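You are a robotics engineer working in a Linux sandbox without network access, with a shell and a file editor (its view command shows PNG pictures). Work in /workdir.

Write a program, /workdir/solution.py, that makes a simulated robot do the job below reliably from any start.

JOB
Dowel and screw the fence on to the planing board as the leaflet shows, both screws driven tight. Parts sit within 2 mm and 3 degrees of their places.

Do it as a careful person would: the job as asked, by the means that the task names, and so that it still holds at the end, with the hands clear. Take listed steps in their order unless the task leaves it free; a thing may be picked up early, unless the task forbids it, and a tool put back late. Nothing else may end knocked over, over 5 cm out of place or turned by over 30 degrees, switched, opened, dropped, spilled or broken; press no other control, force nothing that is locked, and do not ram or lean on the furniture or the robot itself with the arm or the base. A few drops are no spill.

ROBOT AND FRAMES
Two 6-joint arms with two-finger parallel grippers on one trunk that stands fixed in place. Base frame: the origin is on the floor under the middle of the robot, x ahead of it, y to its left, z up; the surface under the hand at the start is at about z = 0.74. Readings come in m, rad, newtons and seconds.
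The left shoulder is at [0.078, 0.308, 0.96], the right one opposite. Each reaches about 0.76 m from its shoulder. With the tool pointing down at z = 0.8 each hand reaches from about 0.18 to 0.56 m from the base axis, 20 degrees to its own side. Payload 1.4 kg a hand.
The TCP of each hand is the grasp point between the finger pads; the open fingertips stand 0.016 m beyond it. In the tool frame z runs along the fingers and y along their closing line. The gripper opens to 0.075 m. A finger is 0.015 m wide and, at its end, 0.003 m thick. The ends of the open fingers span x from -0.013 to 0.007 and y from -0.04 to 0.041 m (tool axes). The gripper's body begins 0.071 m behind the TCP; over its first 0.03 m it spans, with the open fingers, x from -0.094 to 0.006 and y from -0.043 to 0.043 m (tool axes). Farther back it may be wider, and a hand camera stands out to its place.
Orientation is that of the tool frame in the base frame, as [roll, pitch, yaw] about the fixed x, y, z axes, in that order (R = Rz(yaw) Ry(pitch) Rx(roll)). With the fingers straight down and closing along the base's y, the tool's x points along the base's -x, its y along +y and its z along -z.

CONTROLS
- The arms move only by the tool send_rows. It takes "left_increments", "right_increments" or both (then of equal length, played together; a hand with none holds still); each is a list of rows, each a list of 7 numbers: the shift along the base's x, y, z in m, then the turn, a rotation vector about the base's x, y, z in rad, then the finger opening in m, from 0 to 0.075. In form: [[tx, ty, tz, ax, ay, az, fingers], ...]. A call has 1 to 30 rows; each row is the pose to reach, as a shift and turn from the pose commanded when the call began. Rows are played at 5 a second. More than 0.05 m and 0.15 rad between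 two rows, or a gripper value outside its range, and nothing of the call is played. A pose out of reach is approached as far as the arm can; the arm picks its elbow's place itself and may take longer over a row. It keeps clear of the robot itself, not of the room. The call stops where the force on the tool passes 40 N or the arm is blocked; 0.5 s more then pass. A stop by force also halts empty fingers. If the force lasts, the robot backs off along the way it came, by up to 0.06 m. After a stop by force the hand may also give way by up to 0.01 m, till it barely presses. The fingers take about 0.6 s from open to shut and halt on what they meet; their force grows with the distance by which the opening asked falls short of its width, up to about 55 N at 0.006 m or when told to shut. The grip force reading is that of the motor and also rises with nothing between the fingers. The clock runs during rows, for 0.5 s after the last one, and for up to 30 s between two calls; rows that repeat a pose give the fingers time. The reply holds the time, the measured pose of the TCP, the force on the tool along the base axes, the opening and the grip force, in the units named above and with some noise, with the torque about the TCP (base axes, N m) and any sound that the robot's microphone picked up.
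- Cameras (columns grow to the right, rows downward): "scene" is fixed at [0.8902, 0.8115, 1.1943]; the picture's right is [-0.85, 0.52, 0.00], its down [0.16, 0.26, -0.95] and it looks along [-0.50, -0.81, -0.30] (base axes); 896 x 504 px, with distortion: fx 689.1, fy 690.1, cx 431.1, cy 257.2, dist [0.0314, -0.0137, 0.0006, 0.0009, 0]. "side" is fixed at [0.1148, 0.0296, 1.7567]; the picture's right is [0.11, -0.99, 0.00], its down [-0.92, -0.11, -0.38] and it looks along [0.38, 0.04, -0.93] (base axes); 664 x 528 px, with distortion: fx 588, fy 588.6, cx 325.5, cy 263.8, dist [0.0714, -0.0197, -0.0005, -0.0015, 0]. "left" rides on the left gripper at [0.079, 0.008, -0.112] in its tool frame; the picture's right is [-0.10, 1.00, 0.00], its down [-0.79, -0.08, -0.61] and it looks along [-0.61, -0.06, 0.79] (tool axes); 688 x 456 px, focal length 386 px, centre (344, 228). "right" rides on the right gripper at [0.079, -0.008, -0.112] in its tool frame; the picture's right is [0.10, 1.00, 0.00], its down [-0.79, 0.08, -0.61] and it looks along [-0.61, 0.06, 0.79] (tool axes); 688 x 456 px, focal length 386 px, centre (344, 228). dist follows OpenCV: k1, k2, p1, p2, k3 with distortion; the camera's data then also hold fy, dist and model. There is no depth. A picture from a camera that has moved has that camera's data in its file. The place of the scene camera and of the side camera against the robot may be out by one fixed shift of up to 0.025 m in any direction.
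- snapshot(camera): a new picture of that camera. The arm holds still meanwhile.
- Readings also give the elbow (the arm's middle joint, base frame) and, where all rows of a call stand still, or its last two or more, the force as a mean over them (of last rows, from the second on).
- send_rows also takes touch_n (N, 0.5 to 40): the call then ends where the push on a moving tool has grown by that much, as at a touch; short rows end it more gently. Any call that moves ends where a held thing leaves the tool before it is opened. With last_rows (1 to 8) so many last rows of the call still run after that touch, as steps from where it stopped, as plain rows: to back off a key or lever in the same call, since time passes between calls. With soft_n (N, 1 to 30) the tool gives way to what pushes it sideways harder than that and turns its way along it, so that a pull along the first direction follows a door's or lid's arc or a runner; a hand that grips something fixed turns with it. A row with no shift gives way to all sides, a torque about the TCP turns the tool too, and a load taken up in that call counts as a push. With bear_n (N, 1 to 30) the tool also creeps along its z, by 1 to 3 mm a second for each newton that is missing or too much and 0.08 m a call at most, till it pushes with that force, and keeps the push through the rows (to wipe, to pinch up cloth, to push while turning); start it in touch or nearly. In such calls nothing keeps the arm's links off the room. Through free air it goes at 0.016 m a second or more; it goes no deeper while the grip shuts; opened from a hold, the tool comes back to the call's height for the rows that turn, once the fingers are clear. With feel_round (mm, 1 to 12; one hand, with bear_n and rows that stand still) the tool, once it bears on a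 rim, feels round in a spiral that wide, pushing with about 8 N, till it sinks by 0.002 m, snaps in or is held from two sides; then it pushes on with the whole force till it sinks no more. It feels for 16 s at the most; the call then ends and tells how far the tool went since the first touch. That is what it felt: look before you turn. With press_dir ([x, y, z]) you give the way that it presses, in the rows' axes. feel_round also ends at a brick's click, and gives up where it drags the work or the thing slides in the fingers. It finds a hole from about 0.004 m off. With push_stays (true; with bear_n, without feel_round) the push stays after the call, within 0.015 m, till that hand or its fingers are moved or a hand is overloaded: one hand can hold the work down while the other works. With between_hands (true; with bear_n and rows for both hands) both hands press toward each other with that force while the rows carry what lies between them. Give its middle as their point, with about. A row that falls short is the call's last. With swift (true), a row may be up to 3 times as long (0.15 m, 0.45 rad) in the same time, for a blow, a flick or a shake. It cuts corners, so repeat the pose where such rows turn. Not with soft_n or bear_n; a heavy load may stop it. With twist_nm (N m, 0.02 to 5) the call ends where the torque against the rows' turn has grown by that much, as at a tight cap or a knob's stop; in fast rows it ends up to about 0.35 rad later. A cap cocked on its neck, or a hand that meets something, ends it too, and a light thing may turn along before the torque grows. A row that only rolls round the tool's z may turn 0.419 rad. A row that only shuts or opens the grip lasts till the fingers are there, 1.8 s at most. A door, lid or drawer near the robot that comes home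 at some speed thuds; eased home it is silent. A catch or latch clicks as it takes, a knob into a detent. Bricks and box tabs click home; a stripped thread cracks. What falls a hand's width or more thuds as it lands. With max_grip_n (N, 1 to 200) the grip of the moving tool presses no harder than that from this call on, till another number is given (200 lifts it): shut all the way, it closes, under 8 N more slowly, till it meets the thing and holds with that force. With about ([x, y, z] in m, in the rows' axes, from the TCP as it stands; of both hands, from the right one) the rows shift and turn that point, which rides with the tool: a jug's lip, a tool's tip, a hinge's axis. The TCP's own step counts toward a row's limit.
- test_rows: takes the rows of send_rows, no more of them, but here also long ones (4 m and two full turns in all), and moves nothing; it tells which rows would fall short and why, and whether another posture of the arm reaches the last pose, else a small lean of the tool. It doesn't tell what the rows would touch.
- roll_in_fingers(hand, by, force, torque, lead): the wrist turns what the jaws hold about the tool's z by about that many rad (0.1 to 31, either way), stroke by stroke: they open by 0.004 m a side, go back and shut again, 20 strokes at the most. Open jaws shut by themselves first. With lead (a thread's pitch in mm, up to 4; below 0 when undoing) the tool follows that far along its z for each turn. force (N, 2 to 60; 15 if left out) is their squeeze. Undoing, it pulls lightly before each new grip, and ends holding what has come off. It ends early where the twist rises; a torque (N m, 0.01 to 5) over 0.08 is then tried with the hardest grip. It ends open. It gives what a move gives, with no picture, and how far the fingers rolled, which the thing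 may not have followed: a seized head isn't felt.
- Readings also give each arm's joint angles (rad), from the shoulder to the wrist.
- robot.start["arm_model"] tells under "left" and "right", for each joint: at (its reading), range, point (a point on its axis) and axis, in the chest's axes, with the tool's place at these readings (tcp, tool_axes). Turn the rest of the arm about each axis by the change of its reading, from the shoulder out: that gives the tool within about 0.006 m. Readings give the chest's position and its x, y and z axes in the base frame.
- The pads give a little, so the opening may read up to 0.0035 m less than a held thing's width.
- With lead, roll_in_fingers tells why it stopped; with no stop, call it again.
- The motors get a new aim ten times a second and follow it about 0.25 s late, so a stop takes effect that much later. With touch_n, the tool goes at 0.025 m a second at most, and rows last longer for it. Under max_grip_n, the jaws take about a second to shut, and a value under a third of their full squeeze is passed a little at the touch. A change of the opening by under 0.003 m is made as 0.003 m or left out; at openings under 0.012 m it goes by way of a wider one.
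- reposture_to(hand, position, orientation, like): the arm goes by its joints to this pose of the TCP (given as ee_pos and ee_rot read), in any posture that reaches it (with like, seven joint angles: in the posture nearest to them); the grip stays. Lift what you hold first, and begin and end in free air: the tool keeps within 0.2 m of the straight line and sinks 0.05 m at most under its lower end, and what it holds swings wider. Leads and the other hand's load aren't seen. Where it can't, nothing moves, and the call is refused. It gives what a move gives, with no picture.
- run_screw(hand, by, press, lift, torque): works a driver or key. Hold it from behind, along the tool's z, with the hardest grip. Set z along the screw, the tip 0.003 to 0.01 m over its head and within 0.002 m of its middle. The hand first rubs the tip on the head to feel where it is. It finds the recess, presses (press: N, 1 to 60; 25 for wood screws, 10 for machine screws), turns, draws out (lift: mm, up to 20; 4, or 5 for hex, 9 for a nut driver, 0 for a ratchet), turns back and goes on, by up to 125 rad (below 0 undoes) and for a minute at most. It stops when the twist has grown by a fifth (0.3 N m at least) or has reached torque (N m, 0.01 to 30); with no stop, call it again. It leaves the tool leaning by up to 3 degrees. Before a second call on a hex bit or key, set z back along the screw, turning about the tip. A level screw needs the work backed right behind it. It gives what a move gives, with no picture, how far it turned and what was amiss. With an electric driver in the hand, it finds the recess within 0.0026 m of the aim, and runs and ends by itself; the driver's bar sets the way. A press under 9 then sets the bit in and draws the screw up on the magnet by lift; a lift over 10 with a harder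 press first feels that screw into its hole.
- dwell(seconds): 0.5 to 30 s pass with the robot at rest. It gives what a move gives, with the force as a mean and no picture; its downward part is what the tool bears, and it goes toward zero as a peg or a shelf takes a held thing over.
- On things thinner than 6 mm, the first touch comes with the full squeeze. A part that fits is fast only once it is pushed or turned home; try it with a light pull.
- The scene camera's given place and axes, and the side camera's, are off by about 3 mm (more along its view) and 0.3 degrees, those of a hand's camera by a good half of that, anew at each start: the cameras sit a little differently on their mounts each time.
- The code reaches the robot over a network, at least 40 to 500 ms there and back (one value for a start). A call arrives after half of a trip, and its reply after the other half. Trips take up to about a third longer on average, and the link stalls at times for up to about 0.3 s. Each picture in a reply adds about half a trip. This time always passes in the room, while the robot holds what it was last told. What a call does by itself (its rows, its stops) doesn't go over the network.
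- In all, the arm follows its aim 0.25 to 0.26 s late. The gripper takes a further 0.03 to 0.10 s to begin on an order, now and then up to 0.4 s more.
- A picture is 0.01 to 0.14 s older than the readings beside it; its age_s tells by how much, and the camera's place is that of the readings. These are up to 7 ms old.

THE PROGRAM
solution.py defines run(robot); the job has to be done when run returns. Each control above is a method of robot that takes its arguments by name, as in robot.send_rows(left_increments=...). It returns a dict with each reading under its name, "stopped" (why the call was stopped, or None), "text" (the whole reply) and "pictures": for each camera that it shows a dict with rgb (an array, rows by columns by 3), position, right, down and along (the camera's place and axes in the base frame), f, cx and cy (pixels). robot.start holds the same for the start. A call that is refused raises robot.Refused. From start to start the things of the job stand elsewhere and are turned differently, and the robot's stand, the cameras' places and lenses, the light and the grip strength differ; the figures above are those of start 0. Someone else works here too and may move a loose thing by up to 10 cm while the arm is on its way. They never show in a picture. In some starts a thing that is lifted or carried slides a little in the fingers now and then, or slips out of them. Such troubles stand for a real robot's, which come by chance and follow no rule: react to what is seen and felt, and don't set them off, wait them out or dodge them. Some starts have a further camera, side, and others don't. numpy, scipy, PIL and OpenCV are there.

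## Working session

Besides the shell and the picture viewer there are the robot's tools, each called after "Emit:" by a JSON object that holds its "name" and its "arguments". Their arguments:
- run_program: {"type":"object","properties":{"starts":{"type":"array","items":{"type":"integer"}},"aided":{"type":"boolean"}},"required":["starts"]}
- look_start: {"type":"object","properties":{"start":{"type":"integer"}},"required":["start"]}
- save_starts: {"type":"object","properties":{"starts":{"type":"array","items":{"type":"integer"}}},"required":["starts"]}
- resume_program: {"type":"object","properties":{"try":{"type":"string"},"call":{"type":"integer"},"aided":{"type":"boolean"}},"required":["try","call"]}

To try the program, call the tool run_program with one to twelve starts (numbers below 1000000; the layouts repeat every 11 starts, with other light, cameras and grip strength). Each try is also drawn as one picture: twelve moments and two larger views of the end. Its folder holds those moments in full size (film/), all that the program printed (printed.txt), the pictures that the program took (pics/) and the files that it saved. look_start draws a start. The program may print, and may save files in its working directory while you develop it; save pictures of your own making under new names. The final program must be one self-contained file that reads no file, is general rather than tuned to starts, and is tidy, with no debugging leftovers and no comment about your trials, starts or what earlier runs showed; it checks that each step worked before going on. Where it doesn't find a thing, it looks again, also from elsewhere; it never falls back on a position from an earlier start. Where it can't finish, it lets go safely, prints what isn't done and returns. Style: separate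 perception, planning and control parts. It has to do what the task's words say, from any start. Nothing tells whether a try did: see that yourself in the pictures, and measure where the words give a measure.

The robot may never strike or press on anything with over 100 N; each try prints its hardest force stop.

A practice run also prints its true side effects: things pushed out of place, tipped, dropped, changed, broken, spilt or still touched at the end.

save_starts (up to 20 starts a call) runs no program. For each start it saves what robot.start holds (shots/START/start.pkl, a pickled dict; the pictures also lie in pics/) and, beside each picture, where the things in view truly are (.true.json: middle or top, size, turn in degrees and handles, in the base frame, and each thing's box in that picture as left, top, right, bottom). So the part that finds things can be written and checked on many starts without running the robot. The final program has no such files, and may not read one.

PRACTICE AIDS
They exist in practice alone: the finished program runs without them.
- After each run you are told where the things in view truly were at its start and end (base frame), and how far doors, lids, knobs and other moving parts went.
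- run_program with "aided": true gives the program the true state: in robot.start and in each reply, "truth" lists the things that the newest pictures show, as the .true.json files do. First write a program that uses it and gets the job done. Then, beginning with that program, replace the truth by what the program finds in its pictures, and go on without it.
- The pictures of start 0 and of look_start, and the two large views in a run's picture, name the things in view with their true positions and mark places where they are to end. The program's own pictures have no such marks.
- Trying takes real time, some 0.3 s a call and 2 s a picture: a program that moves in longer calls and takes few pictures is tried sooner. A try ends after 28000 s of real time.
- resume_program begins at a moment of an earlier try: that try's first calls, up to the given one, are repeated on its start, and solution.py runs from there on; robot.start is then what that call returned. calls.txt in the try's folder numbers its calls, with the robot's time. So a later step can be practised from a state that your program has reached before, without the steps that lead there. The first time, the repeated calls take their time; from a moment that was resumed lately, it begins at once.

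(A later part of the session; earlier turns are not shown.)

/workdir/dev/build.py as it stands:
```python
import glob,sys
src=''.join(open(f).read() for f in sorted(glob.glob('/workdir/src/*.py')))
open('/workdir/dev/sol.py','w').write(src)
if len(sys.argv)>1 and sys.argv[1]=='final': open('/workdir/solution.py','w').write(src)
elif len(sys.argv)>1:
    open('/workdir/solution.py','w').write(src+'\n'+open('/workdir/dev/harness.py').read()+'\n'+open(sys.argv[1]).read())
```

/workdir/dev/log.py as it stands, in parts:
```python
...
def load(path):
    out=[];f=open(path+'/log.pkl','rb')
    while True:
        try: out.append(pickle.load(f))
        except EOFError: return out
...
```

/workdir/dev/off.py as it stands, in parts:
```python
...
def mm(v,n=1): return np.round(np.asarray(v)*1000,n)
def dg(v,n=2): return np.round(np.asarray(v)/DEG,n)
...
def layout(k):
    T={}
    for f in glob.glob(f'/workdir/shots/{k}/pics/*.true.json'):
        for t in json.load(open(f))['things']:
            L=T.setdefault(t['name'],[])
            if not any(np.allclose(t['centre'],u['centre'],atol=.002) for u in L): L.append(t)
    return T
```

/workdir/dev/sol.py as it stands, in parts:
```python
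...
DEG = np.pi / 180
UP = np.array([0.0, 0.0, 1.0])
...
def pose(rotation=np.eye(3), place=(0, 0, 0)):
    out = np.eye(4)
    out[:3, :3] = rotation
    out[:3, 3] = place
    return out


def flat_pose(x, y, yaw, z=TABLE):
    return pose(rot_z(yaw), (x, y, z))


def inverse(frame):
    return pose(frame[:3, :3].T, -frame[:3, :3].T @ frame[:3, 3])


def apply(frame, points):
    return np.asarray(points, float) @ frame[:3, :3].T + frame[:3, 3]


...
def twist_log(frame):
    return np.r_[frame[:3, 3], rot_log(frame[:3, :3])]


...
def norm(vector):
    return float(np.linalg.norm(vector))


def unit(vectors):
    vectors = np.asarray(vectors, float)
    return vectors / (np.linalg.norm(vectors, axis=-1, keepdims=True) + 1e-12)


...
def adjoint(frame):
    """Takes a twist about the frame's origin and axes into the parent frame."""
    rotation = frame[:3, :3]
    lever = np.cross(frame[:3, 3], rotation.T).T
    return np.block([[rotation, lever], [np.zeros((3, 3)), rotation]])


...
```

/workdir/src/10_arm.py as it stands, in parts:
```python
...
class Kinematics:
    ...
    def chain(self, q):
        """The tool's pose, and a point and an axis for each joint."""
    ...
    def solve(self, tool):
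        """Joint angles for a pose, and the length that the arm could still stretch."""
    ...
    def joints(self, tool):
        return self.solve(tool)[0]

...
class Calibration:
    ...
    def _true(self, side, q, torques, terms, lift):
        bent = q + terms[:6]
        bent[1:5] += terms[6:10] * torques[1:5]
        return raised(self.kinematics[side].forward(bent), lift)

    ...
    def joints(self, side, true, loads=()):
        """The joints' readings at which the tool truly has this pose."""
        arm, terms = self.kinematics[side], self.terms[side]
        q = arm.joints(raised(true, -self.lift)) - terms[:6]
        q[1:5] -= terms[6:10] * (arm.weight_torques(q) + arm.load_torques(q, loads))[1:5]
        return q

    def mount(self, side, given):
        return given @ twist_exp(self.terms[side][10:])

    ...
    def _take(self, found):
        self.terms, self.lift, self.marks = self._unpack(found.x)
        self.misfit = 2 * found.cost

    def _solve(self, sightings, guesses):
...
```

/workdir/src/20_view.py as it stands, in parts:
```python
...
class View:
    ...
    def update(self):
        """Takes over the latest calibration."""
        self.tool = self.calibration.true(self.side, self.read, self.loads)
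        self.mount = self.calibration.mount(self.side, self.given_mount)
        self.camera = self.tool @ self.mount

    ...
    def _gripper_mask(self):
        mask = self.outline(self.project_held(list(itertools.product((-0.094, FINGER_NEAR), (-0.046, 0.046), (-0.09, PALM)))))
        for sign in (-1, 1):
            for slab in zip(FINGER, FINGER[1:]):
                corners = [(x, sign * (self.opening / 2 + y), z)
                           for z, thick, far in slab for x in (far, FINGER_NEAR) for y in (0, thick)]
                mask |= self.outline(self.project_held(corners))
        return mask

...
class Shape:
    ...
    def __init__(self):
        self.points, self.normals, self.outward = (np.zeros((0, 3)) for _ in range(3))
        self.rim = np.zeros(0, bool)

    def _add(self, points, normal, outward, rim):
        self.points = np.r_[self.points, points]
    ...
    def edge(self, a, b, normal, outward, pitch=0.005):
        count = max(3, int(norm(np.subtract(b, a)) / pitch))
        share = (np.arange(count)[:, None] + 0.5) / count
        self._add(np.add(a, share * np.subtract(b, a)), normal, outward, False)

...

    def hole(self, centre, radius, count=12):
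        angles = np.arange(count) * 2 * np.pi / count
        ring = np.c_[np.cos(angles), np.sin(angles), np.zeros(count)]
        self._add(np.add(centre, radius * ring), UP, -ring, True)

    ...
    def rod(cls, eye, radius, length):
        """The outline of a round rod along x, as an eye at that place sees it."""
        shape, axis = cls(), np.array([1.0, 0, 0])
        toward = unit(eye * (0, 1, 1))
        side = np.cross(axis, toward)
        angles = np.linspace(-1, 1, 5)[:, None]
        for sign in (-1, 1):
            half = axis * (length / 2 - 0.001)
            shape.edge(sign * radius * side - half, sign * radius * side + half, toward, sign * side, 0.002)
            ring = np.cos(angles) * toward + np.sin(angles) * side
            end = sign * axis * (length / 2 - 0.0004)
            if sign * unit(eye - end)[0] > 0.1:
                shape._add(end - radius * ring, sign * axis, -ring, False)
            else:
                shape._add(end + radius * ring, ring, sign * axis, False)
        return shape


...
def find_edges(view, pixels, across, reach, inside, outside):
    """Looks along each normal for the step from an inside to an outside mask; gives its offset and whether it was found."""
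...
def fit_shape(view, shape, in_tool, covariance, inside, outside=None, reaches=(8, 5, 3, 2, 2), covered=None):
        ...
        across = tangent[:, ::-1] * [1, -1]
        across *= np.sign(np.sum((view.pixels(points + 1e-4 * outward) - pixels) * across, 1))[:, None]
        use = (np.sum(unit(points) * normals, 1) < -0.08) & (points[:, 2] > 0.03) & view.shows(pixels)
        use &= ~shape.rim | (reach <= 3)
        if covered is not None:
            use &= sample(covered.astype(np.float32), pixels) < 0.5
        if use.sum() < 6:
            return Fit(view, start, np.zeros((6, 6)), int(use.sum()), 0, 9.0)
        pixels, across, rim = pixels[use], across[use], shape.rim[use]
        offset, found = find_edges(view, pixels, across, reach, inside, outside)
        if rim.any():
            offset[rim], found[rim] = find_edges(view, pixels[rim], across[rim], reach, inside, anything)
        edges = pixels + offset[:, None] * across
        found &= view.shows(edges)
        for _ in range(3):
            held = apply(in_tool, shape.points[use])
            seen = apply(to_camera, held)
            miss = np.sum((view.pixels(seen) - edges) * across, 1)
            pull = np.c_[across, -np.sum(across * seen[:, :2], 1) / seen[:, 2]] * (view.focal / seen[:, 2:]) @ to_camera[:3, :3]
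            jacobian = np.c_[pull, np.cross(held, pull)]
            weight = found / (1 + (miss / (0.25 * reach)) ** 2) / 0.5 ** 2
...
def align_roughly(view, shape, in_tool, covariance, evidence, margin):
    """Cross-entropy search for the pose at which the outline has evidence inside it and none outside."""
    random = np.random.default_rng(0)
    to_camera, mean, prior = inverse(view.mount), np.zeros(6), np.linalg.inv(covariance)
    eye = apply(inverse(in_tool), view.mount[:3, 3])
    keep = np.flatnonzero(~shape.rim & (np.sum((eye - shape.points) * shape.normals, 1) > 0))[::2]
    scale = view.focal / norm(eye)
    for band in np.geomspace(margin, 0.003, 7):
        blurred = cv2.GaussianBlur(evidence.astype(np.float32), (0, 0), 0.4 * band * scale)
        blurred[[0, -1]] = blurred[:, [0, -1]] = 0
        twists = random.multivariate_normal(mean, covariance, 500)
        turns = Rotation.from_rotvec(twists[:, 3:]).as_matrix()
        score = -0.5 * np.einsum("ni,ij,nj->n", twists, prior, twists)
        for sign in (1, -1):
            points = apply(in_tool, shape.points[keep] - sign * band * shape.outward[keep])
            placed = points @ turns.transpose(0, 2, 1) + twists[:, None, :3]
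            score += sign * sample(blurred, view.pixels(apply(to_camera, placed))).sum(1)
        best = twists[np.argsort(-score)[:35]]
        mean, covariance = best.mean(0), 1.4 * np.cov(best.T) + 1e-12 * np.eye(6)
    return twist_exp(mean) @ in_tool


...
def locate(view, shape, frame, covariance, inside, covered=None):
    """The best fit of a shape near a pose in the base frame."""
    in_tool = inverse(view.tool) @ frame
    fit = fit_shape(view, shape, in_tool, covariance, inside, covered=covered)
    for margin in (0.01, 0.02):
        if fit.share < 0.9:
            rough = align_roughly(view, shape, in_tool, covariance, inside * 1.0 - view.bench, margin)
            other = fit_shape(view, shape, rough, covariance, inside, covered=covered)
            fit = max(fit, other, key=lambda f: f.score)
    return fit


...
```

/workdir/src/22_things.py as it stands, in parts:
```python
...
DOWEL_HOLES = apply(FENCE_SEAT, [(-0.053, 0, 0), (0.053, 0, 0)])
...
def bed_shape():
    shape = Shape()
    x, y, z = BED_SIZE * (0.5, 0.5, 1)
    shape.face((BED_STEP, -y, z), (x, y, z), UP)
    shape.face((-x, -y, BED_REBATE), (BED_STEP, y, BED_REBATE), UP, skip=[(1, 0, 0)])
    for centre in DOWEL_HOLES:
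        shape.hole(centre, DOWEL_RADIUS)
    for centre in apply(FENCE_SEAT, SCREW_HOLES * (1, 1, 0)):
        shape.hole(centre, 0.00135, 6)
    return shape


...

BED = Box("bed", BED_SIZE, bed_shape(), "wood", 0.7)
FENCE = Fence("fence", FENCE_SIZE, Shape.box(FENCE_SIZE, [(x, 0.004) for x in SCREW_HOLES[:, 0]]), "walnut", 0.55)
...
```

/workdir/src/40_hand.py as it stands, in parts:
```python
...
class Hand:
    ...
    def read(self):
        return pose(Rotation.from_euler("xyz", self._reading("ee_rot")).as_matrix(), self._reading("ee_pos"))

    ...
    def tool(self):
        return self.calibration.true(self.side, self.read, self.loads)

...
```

View /workdir/v/m.png

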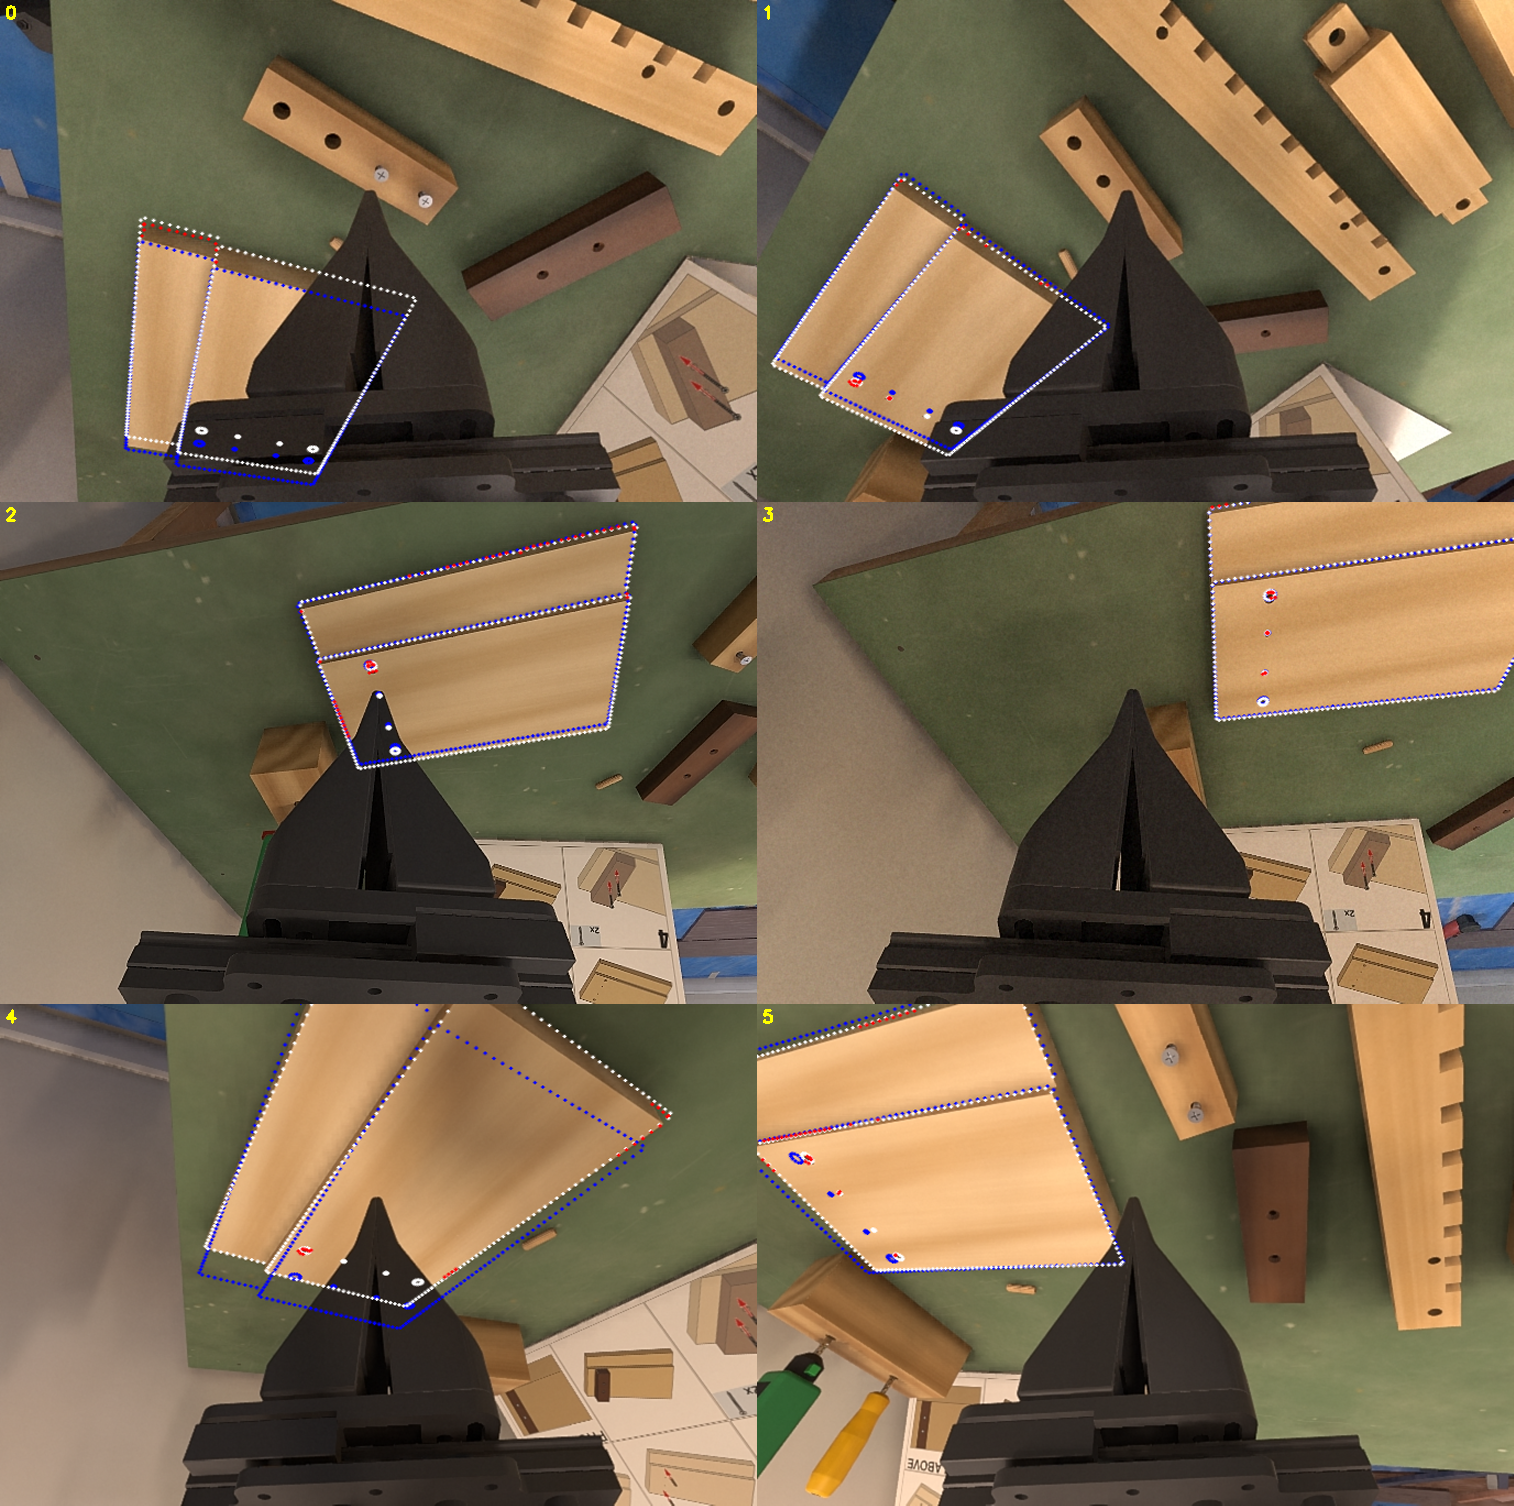

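```bash
cd /workdir; python3 - <<'EOF'
p='src/20_view.py'; s=open(p).read()
s=s.replace('''        pixels, across, rim = pixels[use], across[use], shape.rim[use]
        offset, found = find_edges(view, pixels, across, reach, inside, outside)
        if rim.any():
            offset[rim], found[rim] = find_edges(view, pixels[rim], across[rim], reach, inside, anything)
''','''        crease = shape.creases(apply(inverse(frame), np.zeros(3)))
        pixels, across, kind = pixels[use], across[use], np.where(shape.rim, 2, crease)[use]
        offset, found = np.zeros(len(kind)), np.zeros(len(kind), bool)
        for index in np.unique(kind):
            some = kind == index
            beyond = (outside, inside, anything)[index]
            offset[some], found[some] = find_edges(view, pixels[some], across[some], reach, inside, beyond)
''')
s=s.replace('''    def hole(self, centre''','''    def creases(self, eye):
        """Which points lie between two faces that the eye sees."""
        return self.sharp & (np.sum(unit(eye - self.points) * self.outward, 1) > 0.2)

    def hole(self, centre''')
s=s.replace('''        self.rim = np.zeros(0, bool)
''','''        self.rim = np.zeros(0, bool)
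        self.sharp = True
''')
s=s.replace('''        toward = unit(eye * (0, 1, 1))
''','''        shape.sharp = False
        toward = unit(eye * (0, 1, 1))
''')
s=s.replace('''keep = np.flatnonzero(~shape.rim & (np.sum''','''keep = np.flatnonzero(~shape.rim & ~shape.creases(eye) & (np.sum''')
s=s.replace('''    for margin in (0.01, 0.02):
        if fit.share < 0.9:''','''    for margin in (0.008, 0.02):
        if fit.share < 0.93:''')
open(p,'w').write(s)
p='src/22_things.py'; s=open(p).read()
s=s.replace('''    for centre in DOWEL_HOLES:
        shape.hole''','''    for sign in (-1, 1):
        shape.edge((sign * x, -y, 0), (sign * x, y, 0), (sign, 0, 0), -UP, 0.01)
        shape.edge((-x, sign * y, 0), (x, sign * y, 0), (0, sign, 0), -UP, 0.01)
    for centre in DOWEL_HOLES:
        shape.hole''').replace('bed_shape(), "wood", 0.7)','bed_shape(), "wood", 0.8)')
open(p,'w').write(s)
EOF
python3 dev/build.py; sed -i 's/^    D={}/    continue\n&/' /tmp/g.py; timeout 570 python3 /tmp/g.py "range(0,11)"
```

```text
0 1.00/2 0.98/12 0.92/15 1.00/19 1.00/30 0.93/37 1.00/45 1.00/61 0.98/74 0.98/80 0.98/89 2.0
   bed [-2.   3.8  0.5] fence [-3.2  6.3  0.7] 0.95 block [1.4 6.6 0.6] 0.9 stand [-3.1  4.8] 0.89 1.5
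1 1.00/3 0.98/11 1.00/13 1.00/17 1.00/27 0.93/30 1.00/31 1.00/43 - 0.98/52 0.89/60 2.2
   bed [-8.6  1.7  0.1] fence [-7.5  3.1  1. ] 1.0 block [-6.1  2.3  0.6] 0.87 stand [-9.2  1. ] 0.96 1.2
2 0.99/4 0.94/10 1.00/15 1.00/21 1.00/29 0.92/33 1.00/36 1.00/39 1.00/45 1.00/49 0.98/53 1.8
   bed [4.6 3.1 0.1] fence [3.9 2.7 0.1] 0.97 block [6.  4.5 0.2] 0.94 stand [2.6 2. ] 0.94 1.6
3 0.99/4 0.97/18 1.00/24 1.00/36 1.00/53 0.92/61 0.99/65 1.00/78 0.99/83 1.00/90 0.98/94 2.0
   bed [-0.8  3.9  0.5] fence [-1.7  5.7  0.5] 0.97 block [2.7 7.2 0.7] 0.97 stand [-2.1  3.4] 0.95 1.9
4 1.00/3 0.98/7 1.00/18 1.00/36 1.00/44 0.93/49 1.00/66 1.00/90 0.99/104 0.99/125 0.90/131 2.0
   bed [-5.4  2.7  0.9] fence [-7.1  7.4  0.8] 0.95 block [1.4 6.5 1.3] 0.94 stand [-9.9  1.2] 0.97 1.5
5 0.98/2 1.00/5 1.00/10 1.00/18 1.00/24 0.93/32 1.00/38 0.99/42 1.00/50 0.98/51 0.85/58 1.9
   bed [-1.4 -5.6 -1.1] fence [ 3.8 -9.4 -1. ] 0.99 block [-5.  -8.1 -1.2] 0.9 stand [ 2.9 -7.8] 0.94 1.7
6 - - 0.92/4 0.94/10 0.95/34 - 0.80/35* 0.99/41** 0.99/60** 1.00/63** 0.94/74** 3.8
   bed [ 20.5 -50.1  -0.9] fence [-3.3 -1.7  0.1] 0.96 block None None stand [-2.3 -0.8] 0.94 1.6
7 0.95/2 0.98/4 1.00/8 0.95/17 0.98/27 0.81/34 1.00/50 1.00/64 1.00/73 1.00/74 - 1.9
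   bed [-3.4  3.8  0.2] fence [-4.   7.9  0.6] 0.97 block [1.3 7.8 1. ] 0.91 stand [-4.7  2.8] 0.92 2.1
8 0.95/8 0.97/19 1.00/23 1.00/27 1.00/45 0.93/55 1.00/57 0.99/66 0.97/76 0.95/77 0.87/83 1.8
   bed [-8.2 -2.3 -0.6] fence [-6.  -3.7 -0.8] 0.94 block [-7.3 -2.7  0.2] 0.89 stand [-6.7 -4. ] 0.95 1.4
9 0.99/6 0.99/9 1.00/20 0.99/36 1.00/46 0.95/64 0.99/81 0.96/96 0.98/104 1.00/109 0.99/112 1.8
   bed [ -1.1 -10.8  -1.1] fence [  4.5 -20.6  -1.3] 0.97 block [ -8.6 -13.7  -1.5] 0.96 stand [  4.6 -12.2] 0.92 1.6
10 0.96/5 0.97/16 1.00/21 1.00/29 1.00/42 0.95/56 0.98/64 1.00/76 0.98/85 0.97/90 0.98/95 1.8
   bed [ -7.4 -12.6  -1.3] fence [ -1.  -14.2  -1.5] 0.98 block [-11.1 -16.2   3.3] 0.82 stand [ -1.3 -11. ] 0.98 1.7
```

```bash
cd /workdir; cat > /tmp/i.py <<'EOF'
exec(open('/workdir/dev/off.py').read())
A=[]
for k in (0,1,2,3,4,5,7,8,9,10):
    cal=pickle.load(open(f'/tmp/cal{k}.pkl','rb')); t=layout(k)['rebated birch bed'][0]; m=np.r_[t['centre'][:2],(t['yaw']-90)*DEG]
    cal.PRIOR_SPREAD=np.r_[np.full(6,2*DEG),np.array([.2,.3,.6,.6])*DEG,np.full(3,.002),np.full(3,.3*DEG)]
    ls=least_squares; sol.least_squares=lambda f,x,**kw: ls(lambda x:np.r_[f(x),(x[33:36]-m)/[.0004,.0004,.005]],x,**kw)
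    f=cal._solve(cal.sightings,[m]); sol.least_squares=ls; cal._take(f)
    E=[]
    for side,q,tq,given,seen,w,mark in cal.sightings:
        e=twist_log(cal.mount(side,given)@seen@inverse(flat_pose(*m))@cal._true(side,q,tq,cal.terms[side],cal.lift)); E.append(np.r_[mm(norm(e[:3])),dg(norm(e[3:]))])
    print(k,round(cal.misfit),mm(cal.lift),np.median(E,0),np.max(E,0))
    for s in cal.terms: x=cal.terms[s]; A.append(np.r_[dg(x[:10]),mm(x[10:13]),dg(x[13:])]); print('    ',A[-1])
A=np.array(A); print(A[::2].mean(0).round(2));print(A[1::2].mean(0).round(2)); print(A.std(0).round(2))
EOF
timeout 570 python3 /tmp/i.py
```

```text
0 94 1.1 [1.3  0.35] [3.6  0.49]
     [-0.49  0.82 -2.22  0.73  2.81 -1.52  0.01  0.31  0.75  0.98 -0.3   1.2   0.    0.53  0.15  0.14]
     [ 0.03 -0.09 -0.47 -0.4   0.28 -2.53  0.03  0.08  0.81  0.06  0.2   1.1   1.1  -0.07  0.09  0.07]
1 104 2.4 [2.4   0.345] [4.   0.58]
     [ 0.41  1.79 -2.52  2.19  0.12  1.94  0.01  0.07  0.79  0.64  1.4   1.6   0.5   0.6   0.1   0.1 ]
     [-0.41  1.47 -1.61  0.79 -0.22 -0.79 -0.05  0.16  0.68  0.28  0.6   0.4   0.1   0.18  0.31  0.16]
2 61 -1.3 [1.7  0.26] [2.7  0.61]
     [-0.86 -0.69 -0.81 -0.24  1.86  0.87  0.05  0.08  0.73  0.65 -2.   -0.4  -2.1   0.12 -0.08  0.06]
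     [ 0.26 -2.12  1.06 -1.11 -0.19  2.24  0.1   0.    0.74  0.36 -0.7  -0.8  -0.8   0.02 -0.16  0.01]
3 91 1.8 [1.7  0.32] [2.7  0.61]
     [-0.49  1.03 -2.07  0.67  1.92  1.2  -0.01  0.18  0.61  0.77 -0.6   1.4  -1.4   0.45 -0.06  0.11]
     [ 0.23 -0.96  0.8  -1.01 -0.67  0.11  0.07 -0.04  0.76 -0.11 -2.6  -0.5  -1.4   0.06  0.02 -0.16]
4 141 3.5 [2.7  0.61] [5.6  0.93]
     [ 1.37  2.08 -2.96  4.18  0.31 -2.19  0.    0.04  1.4   0.23  0.3   0.2  -1.7   0.58  0.29  0.12]
     [ 0.64  0.04  0.03 -0.48 -1.58 -3.    0.    0.04  0.66 -0.03 -0.4   0.5   1.4   0.25  0.24 -0.22]
5 71 -0.4 [1.6  0.52] [4.4  0.81]
     [-0.32 -0.98  0.58 -2.    0.05 -1.13  0.07  0.09  0.57  0.55 -1.4  -0.5  -0.7  -0.26 -0.02  0.08]
     [-0.25  0.53 -0.91  1.18 -0.64  1.62 -0.    0.    0.76  0.04 -0.6   0.7   1.4   0.13  0.07 -0.03]
7 73 2.4 [1.7   0.175] [2.5  0.42]
     [ 1.54  1.63 -1.77  1.29 -2.82  2.06 -0.04  0.19  1.26  0.34  0.1   0.1  -3.5   0.48 -0.08  0.03]
     [-0.07 -0.65  0.46 -0.83 -0.3   1.01  0.05  0.03  0.66  0.21 -0.3  -0.7   1.    0.24  0.07 -0.03]
8 111 1.9 [1.8  0.29] [3.5  0.49]
     [ 0.43  0.67 -0.99  0.08 -0.57  0.08 -0.    0.14  0.56  0.75 -0.9  -1.   -2.2   0.4  -0.08  0.07]
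     [-0.9   1.74 -1.68  1.45  0.48 -1.22 -0.04  0.07  0.95  0.27 -0.7  -3.1  -0.2   0.28  0.4   0.3 ]
9 152 -1.8 [2.3  0.38] [4.1  0.61]
     [-0.67 -2.67  0.88 -2.34  0.62 -0.87  0.12  0.16  0.32  0.49 -2.4  -2.2  -0.8   0.    0.    0.25]
     [-0.39  1.19 -0.76  1.91 -0.73  0.16 -0.   -0.19  1.17 -0.74  1.6   1.3   1.2   0.15  0.28 -0.11]
10 135 -1.8 [2.   0.31] [5.1  0.49]
     [ 0.03 -2.11  0.94 -1.36 -0.39 -2.11  0.11  0.06  0.54  0.49 -0.6  -1.5  -3.6  -0.22  0.1   0.16]
     [ 0.62  3.09 -3.19  2.97 -3.01 -1.47 -0.11  0.04  0.81 -0.42  0.3  -0.1   2.3  -0.03  0.36  0.16]
[ 0.1   0.16 -1.09  0.32  0.39 -0.17  0.03  0.13  0.75  0.59 -0.64 -0.11 -1.55  0.27  0.03  0.11]
[-0.02  0.42 -0.63  0.45 -0.66 -0.39  0.    0.02  0.8  -0.01 -0.26 -0.12  0.61  0.12  0.17  0.02]
[0.65 1.52 1.33 1.63 1.36 1.59 0.06 0.1  0.25 0.4  1.07 1.21 1.61 0.25 0.16 0.13]
```

```bash
cd /workdir; cat > /tmp/j.py <<'EOF'
exec(open('/workdir/dev/off.py').read())
from scipy.optimize import minimize
DATA=[]
for k in (0,1,2,3,4,5,7,8,9,10):
    cal=pickle.load(open(f'/tmp/cal{k}.pkl','rb')); t=layout(k)['rebated birch bed'][0]; B=flat_pose(*t['centre'][:2],(t['yaw']-90)*DEG)
    # direction of last motion
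    L=load(f'runs/018_start{k}'); R=dict(L[0][2]); hist={'left':[],'right':[]}
    for n,a,r in L:
        R.update(r)
        for s in hist:
            q=cal.kinematics[s].joints(pose(Rotation.from_euler('xyz',R[s+'_ee_rot']).as_matrix(),R[s+'_ee_pos']))
            if not hist[s] or np.abs(q-hist[s][-1]).max()>.02: hist[s].append(q)
    rows=[];G={};N=[]
    for i,(side,q,tq,given,seen,w,mark) in enumerate(cal.sightings):
        arm=cal.kinematics[side]; tool,pts,axes=arm.chain(q); Rt=tool[:3,:3]; o=0 if side=='left' else 1
        meas=B@inverse(given@seen); e=twist_log(inverse(tool)@meas)
        J=np.r_[Rt.T@np.cross(axes,tool[:3,3]-pts).T,Rt.T@axes.T]
        j=np.argmin([np.abs(h-q).max() for h in hist[side]]); dq=q-hist[side][j-1]
        W=adjoint(inverse(tool))
        def put(name,M,shared=False):
            M=np.reshape(M,(6,-1)); Z=np.zeros_like(M); G.setdefault(name,[]).append(M if shared else np.c_[(M,Z)[o],(Z,M)[o]])
        put('off0',J[:,:1]); put('off12',J[:,1:3]); put('off345',J[:,3:])
        put('sag12',J[:,1:3]*tq[1:3]); put('sag34',J[:,3:5]*tq[3:5]); 
        put('scale012',(J*(q-[0,.5,1.5,0,0,0]))[:,:3]); put('scale345',(J*q)[:,3:])
        put('sin2',np.c_[J*np.sin(2*q),J*np.cos(2*q)]); put('sin4',np.c_[J*np.sin(4*q),J*np.cos(4*q)])
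        put('back012',(J*np.tanh(dq/.02))[:,:3]); put('back345',(J*np.tanh(dq/.02))[:,3:]); put('gsign',(J*np.tanh(tq/.1))[:,1:5])
        A=adjoint(given); put('camt',A[:,:3]); put('camr',A[:,3:])
        Wb=W@adjoint(pose(place=arm.base)); put('baset',Wb[:,:3]); put('baser',Wb[:,3:5])
        put('links',np.r_[Rt.T@unit(pts[2:5]-pts[1:4]).T,np.zeros((3,3))]); put('lift',W[:,2],True); put('bed',W@adjoint(B)[:,[0,1,5]]*[1,1,12],True)
        put('focal',A[:,2]*norm(seen[:3,3]))
        rows.append(e-J[:,1:5]@(np.array([.02,.08,.75,.3])*DEG*tq[1:5])); N.append((np.linalg.inv(w.T@w)-cal.PLAY,J))
    DATA.append((np.concatenate(rows),{n:np.vstack(v)@np.vstack(v).T for n,v in G.items()},N))
pickle.dump(DATA,open('/tmp/data.pkl','wb'))
from scipy.linalg import block_diag,cho_factor,cho_solve
for e,G,N in DATA:
    G['fit']=block_diag(*[n[0] for n in N]); n=len(N)
    G['playt']=np.kron(np.eye(n),np.diag([1,1,1,0,0,0])); G['playr']=np.kron(np.eye(n),np.diag([0,0,0,1,1,1]))
    G['playq012']=block_diag(*[J[:,:3]@J[:,:3].T for _,J in N]); G['playq345']=block_diag(*[J[:,3:]@J[:,3:].T for _,J in N])
names=[n for n in DATA[0][1] if n!='bed']
x0=np.log([1 if n=='fit' else .001 if n in('camt','baset','links','lift','playt') else .003 for n in names])
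def nll(x):
    tot=0;g=np.zeros(len(x))
    for e,G,N in DATA:
        C=sum(np.exp(2*v)*G[n] for n,v in zip(names,x))+G['bed']*.0004**2+1e-10*np.eye(len(e)); Ci=np.linalg.inv(C); a=Ci@e
        tot+=.5*e@a+.5*np.linalg.slogdet(C)[1]; M=Ci-np.outer(a,a); g+=[np.exp(2*v)*np.sum(M*G[n]) for n,v in zip(names,x)]
    return tot,g
r=minimize(nll,x0,jac=True,method='L-BFGS-B',bounds=[(-11,2)]*len(x0)); print(r.fun)
for i,n in enumerate(names):
    x=r.x.copy(); x[i]=-11; v=np.exp(r.x[i]); print('%-9s %.5f (%.2f deg)  loss if dropped %.1f'%(n,v,v/DEG,nll(x)[0]-r.fun))
EOF
timeout 570 python3 /tmp/j.py
```

```text
-3581.667278193736
off0      0.00689 (0.39 deg)  loss if dropped 22.5
off12     0.00104 (0.06 deg)  loss if dropped 0.0
off345    0.02580 (1.48 deg)  loss if dropped 1735.8
sag12     0.00037 (0.02 deg)  loss if dropped 9.0
sag34     0.00657 (0.38 deg)  loss if dropped 24.8
scale012  0.00002 (0.00 deg)  loss if dropped 0.0
scale345  0.00002 (0.00 deg)  loss if dropped 0.0
sin2      0.00002 (0.00 deg)  loss if dropped 0.0
sin4      0.00002 (0.00 deg)  loss if dropped 0.0
back012   0.00163 (0.09 deg)  loss if dropped 481.3
back345   0.00087 (0.05 deg)  loss if dropped 15.3
gsign     0.00126 (0.07 deg)  loss if dropped 2.5
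camt      0.00141 (0.08 deg)  loss if dropped 144.8
camr      0.00276 (0.16 deg)  loss if dropped 16.4
baset     0.00436 (0.25 deg)  loss if dropped 578.8
baser     0.00917 (0.53 deg)  loss if dropped 269.0
links     0.00002 (0.00 deg)  loss if dropped 0.0
lift      0.00002 (0.00 deg)  loss if dropped 0.0
focal     0.00003 (0.00 deg)  loss if dropped -0.0
fit       0.91579 (52.47 deg)  loss if dropped 505.8
playt     0.00032 (0.02 deg)  loss if dropped 22.1
playr     0.00002 (0.00 deg)  loss if dropped 0.0
playq012  0.00023 (0.01 deg)  loss if dropped 0.4
playq345  0.00058 (0.03 deg)  loss if dropped 6.7
```

```bash
cd /workdir; cat > /tmp/k.py <<'EOF'
s=open('/tmp/j.py').read()
s=s.replace("put('back012',(J*np.tanh(dq/.02))[:,:3]); put('back345',(J*np.tanh(dq/.02))[:,3:]);","[put('back%d'%a,(J*np.tanh(dq/.01))[:,a]) for a in range(6)]; FE.append(np.c_[J*np.tanh(dq/.01),J[:,1:5]*tq[1:5],J[:,1:5]*np.tanh(tq[1:5]/.1),J[:,1:]]);")
s=s.replace("rows=[];G={};N=[]","rows=[];G={};N=[];FE=[];FES.append(FE)").replace("DATA=[]","DATA=[];FES=[]")
s+='''
A=0;b=0
for (e,G,N),FE in zip(DATA,FES):
    C=sum(np.exp(2*v)*G[n] for n,v in zip(names,r.x))+G['bed']*.0004**2+1e-10*np.eye(len(e)); Ci=np.linalg.inv(C); F=np.vstack(FE); A=A+F.T@Ci@F; b=b+F.T@Ci@e
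m=np.linalg.solve(A,b); sd=np.sqrt(np.diag(np.linalg.inv(A)))
for n,sl in (('back',slice(0,6)),('sag',slice(6,10)),('gsign',slice(10,14)),('off',slice(14,19))): print(n,dg(m[sl],3),dg(sd[sl],3))
for (e,G,N),FE in zip(DATA,FES):
    C=sum(np.exp(2*v)*G[n] for n,v in zip(names,r.x))+G['bed']*.0004**2+1e-10*np.eye(len(e)); a=np.linalg.solve(C,e); F=np.vstack(FE)
    print(dg([np.exp(2*r.x[names.index('back%d'%j)])*F[:36,j]@a[:36] for j in range(6)],3),dg([np.exp(2*r.x[names.index('back%d'%j)])*F[36:,j]@a[36:] for j in range(6)],3))
'''
exec(s)
EOF
timeout 570 python3 /tmp/k.py | grep -v "dropped 0.0"
```

```text
-3621.8604727661705
off0      0.00680 (0.39 deg)  loss if dropped 22.4
off345    0.02602 (1.49 deg)  loss if dropped 2113.6
sag12     0.00028 (0.02 deg)  loss if dropped 5.9
sag34     0.00567 (0.32 deg)  loss if dropped 20.0
sin4      0.00002 (0.00 deg)  loss if dropped -0.0
back0     0.00261 (0.15 deg)  loss if dropped 510.3
back3     0.00032 (0.02 deg)  loss if dropped 0.1
back4     0.00140 (0.08 deg)  loss if dropped 21.1
back5     0.00048 (0.03 deg)  loss if dropped 2.6
gsign     0.00134 (0.08 deg)  loss if dropped 6.1
camt      0.00141 (0.08 deg)  loss if dropped 175.6
camr      0.00236 (0.13 deg)  loss if dropped 9.8
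baset     0.00436 (0.25 deg)  loss if dropped 680.9
baser     0.00857 (0.49 deg)  loss if dropped 263.3
lift      0.00005 (0.00 deg)  loss if dropped -0.0
focal     0.00008 (0.00 deg)  loss if dropped -0.0
fit       0.93440 (53.54 deg)  loss if dropped 549.9
playt     0.00031 (0.02 deg)  loss if dropped 27.6
playq012  0.00021 (0.01 deg)  loss if dropped 0.4
playq345  0.00067 (0.04 deg)  loss if dropped 12.5Traceback (most recent call last):
  File "/tmp/k.py", line 14, in <module>
    exec(s)
    ~~~~^^^
  File "<string>", line 54, in <module>
    r = gufunc(a, b, signature=signature)
    raise LinAlgError("Singular matrix")
numpy.linalg.LinAlgError: Singular matrix
```

```bash
cd /workdir; sed -i 's/^m=np.linalg.solve(A,b)/A=A+np.eye(len(A))*1e3; m=np.linalg.solve(A,b)/' /tmp/k.py; timeout 570 python3 /tmp/k.py | tail -14
```

```text
back [-0.152  0.005  0.036  0.006 -0.079  0.001] [0.034 0.009 0.012 0.014 0.023 0.01 ]
sag [ 0.004  0.054 -0.241 -1.488] [0.007 0.034 0.096 0.754]
gsign [ 0.177 -0.327  0.082  0.244] [1.283 1.285 0.028 0.123]
off [ 0.177 -0.327  0.381 -0.026 -0.283] [1.283 1.285 0.334 0.33  0.331]
[-0.127 -0.     0.    -0.009 -0.048 -0.015] [-0.163 -0.     0.     0.003 -0.065  0.02 ]
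[-0.145 -0.     0.    -0.011 -0.077 -0.008] [-0.145 -0.     0.     0.007 -0.029  0.011]
[-0.125  0.     0.    -0.002 -0.068 -0.021] [-0.16  -0.     0.    -0.005 -0.075  0.017]
[-0.14  -0.     0.    -0.003 -0.088 -0.023] [-0.129 -0.     0.     0.001 -0.059  0.007]
[-0.161 -0.     0.    -0.012 -0.093 -0.006] [-0.21   0.    -0.     0.007  0.006  0.052]
[-0.144 -0.     0.    -0.008 -0.087 -0.011] [-0.146  0.    -0.     0.004 -0.081  0.023]
[-0.125 -0.     0.    -0.003 -0.03  -0.003] [-0.163 -0.     0.     0.005 -0.09   0.016]
[-0.14  -0.     0.    -0.008 -0.073 -0.026] [-0.16  -0.     0.     0.002 -0.116  0.004]
[-0.131 -0.     0.    -0.006 -0.053 -0.014] [-0.125  0.     0.    -0.007 -0.071  0.002]
[-0.157 -0.     0.    -0.007 -0.074 -0.004] [-0.141 -0.     0.    -0.001 -0.045 -0.017]
```

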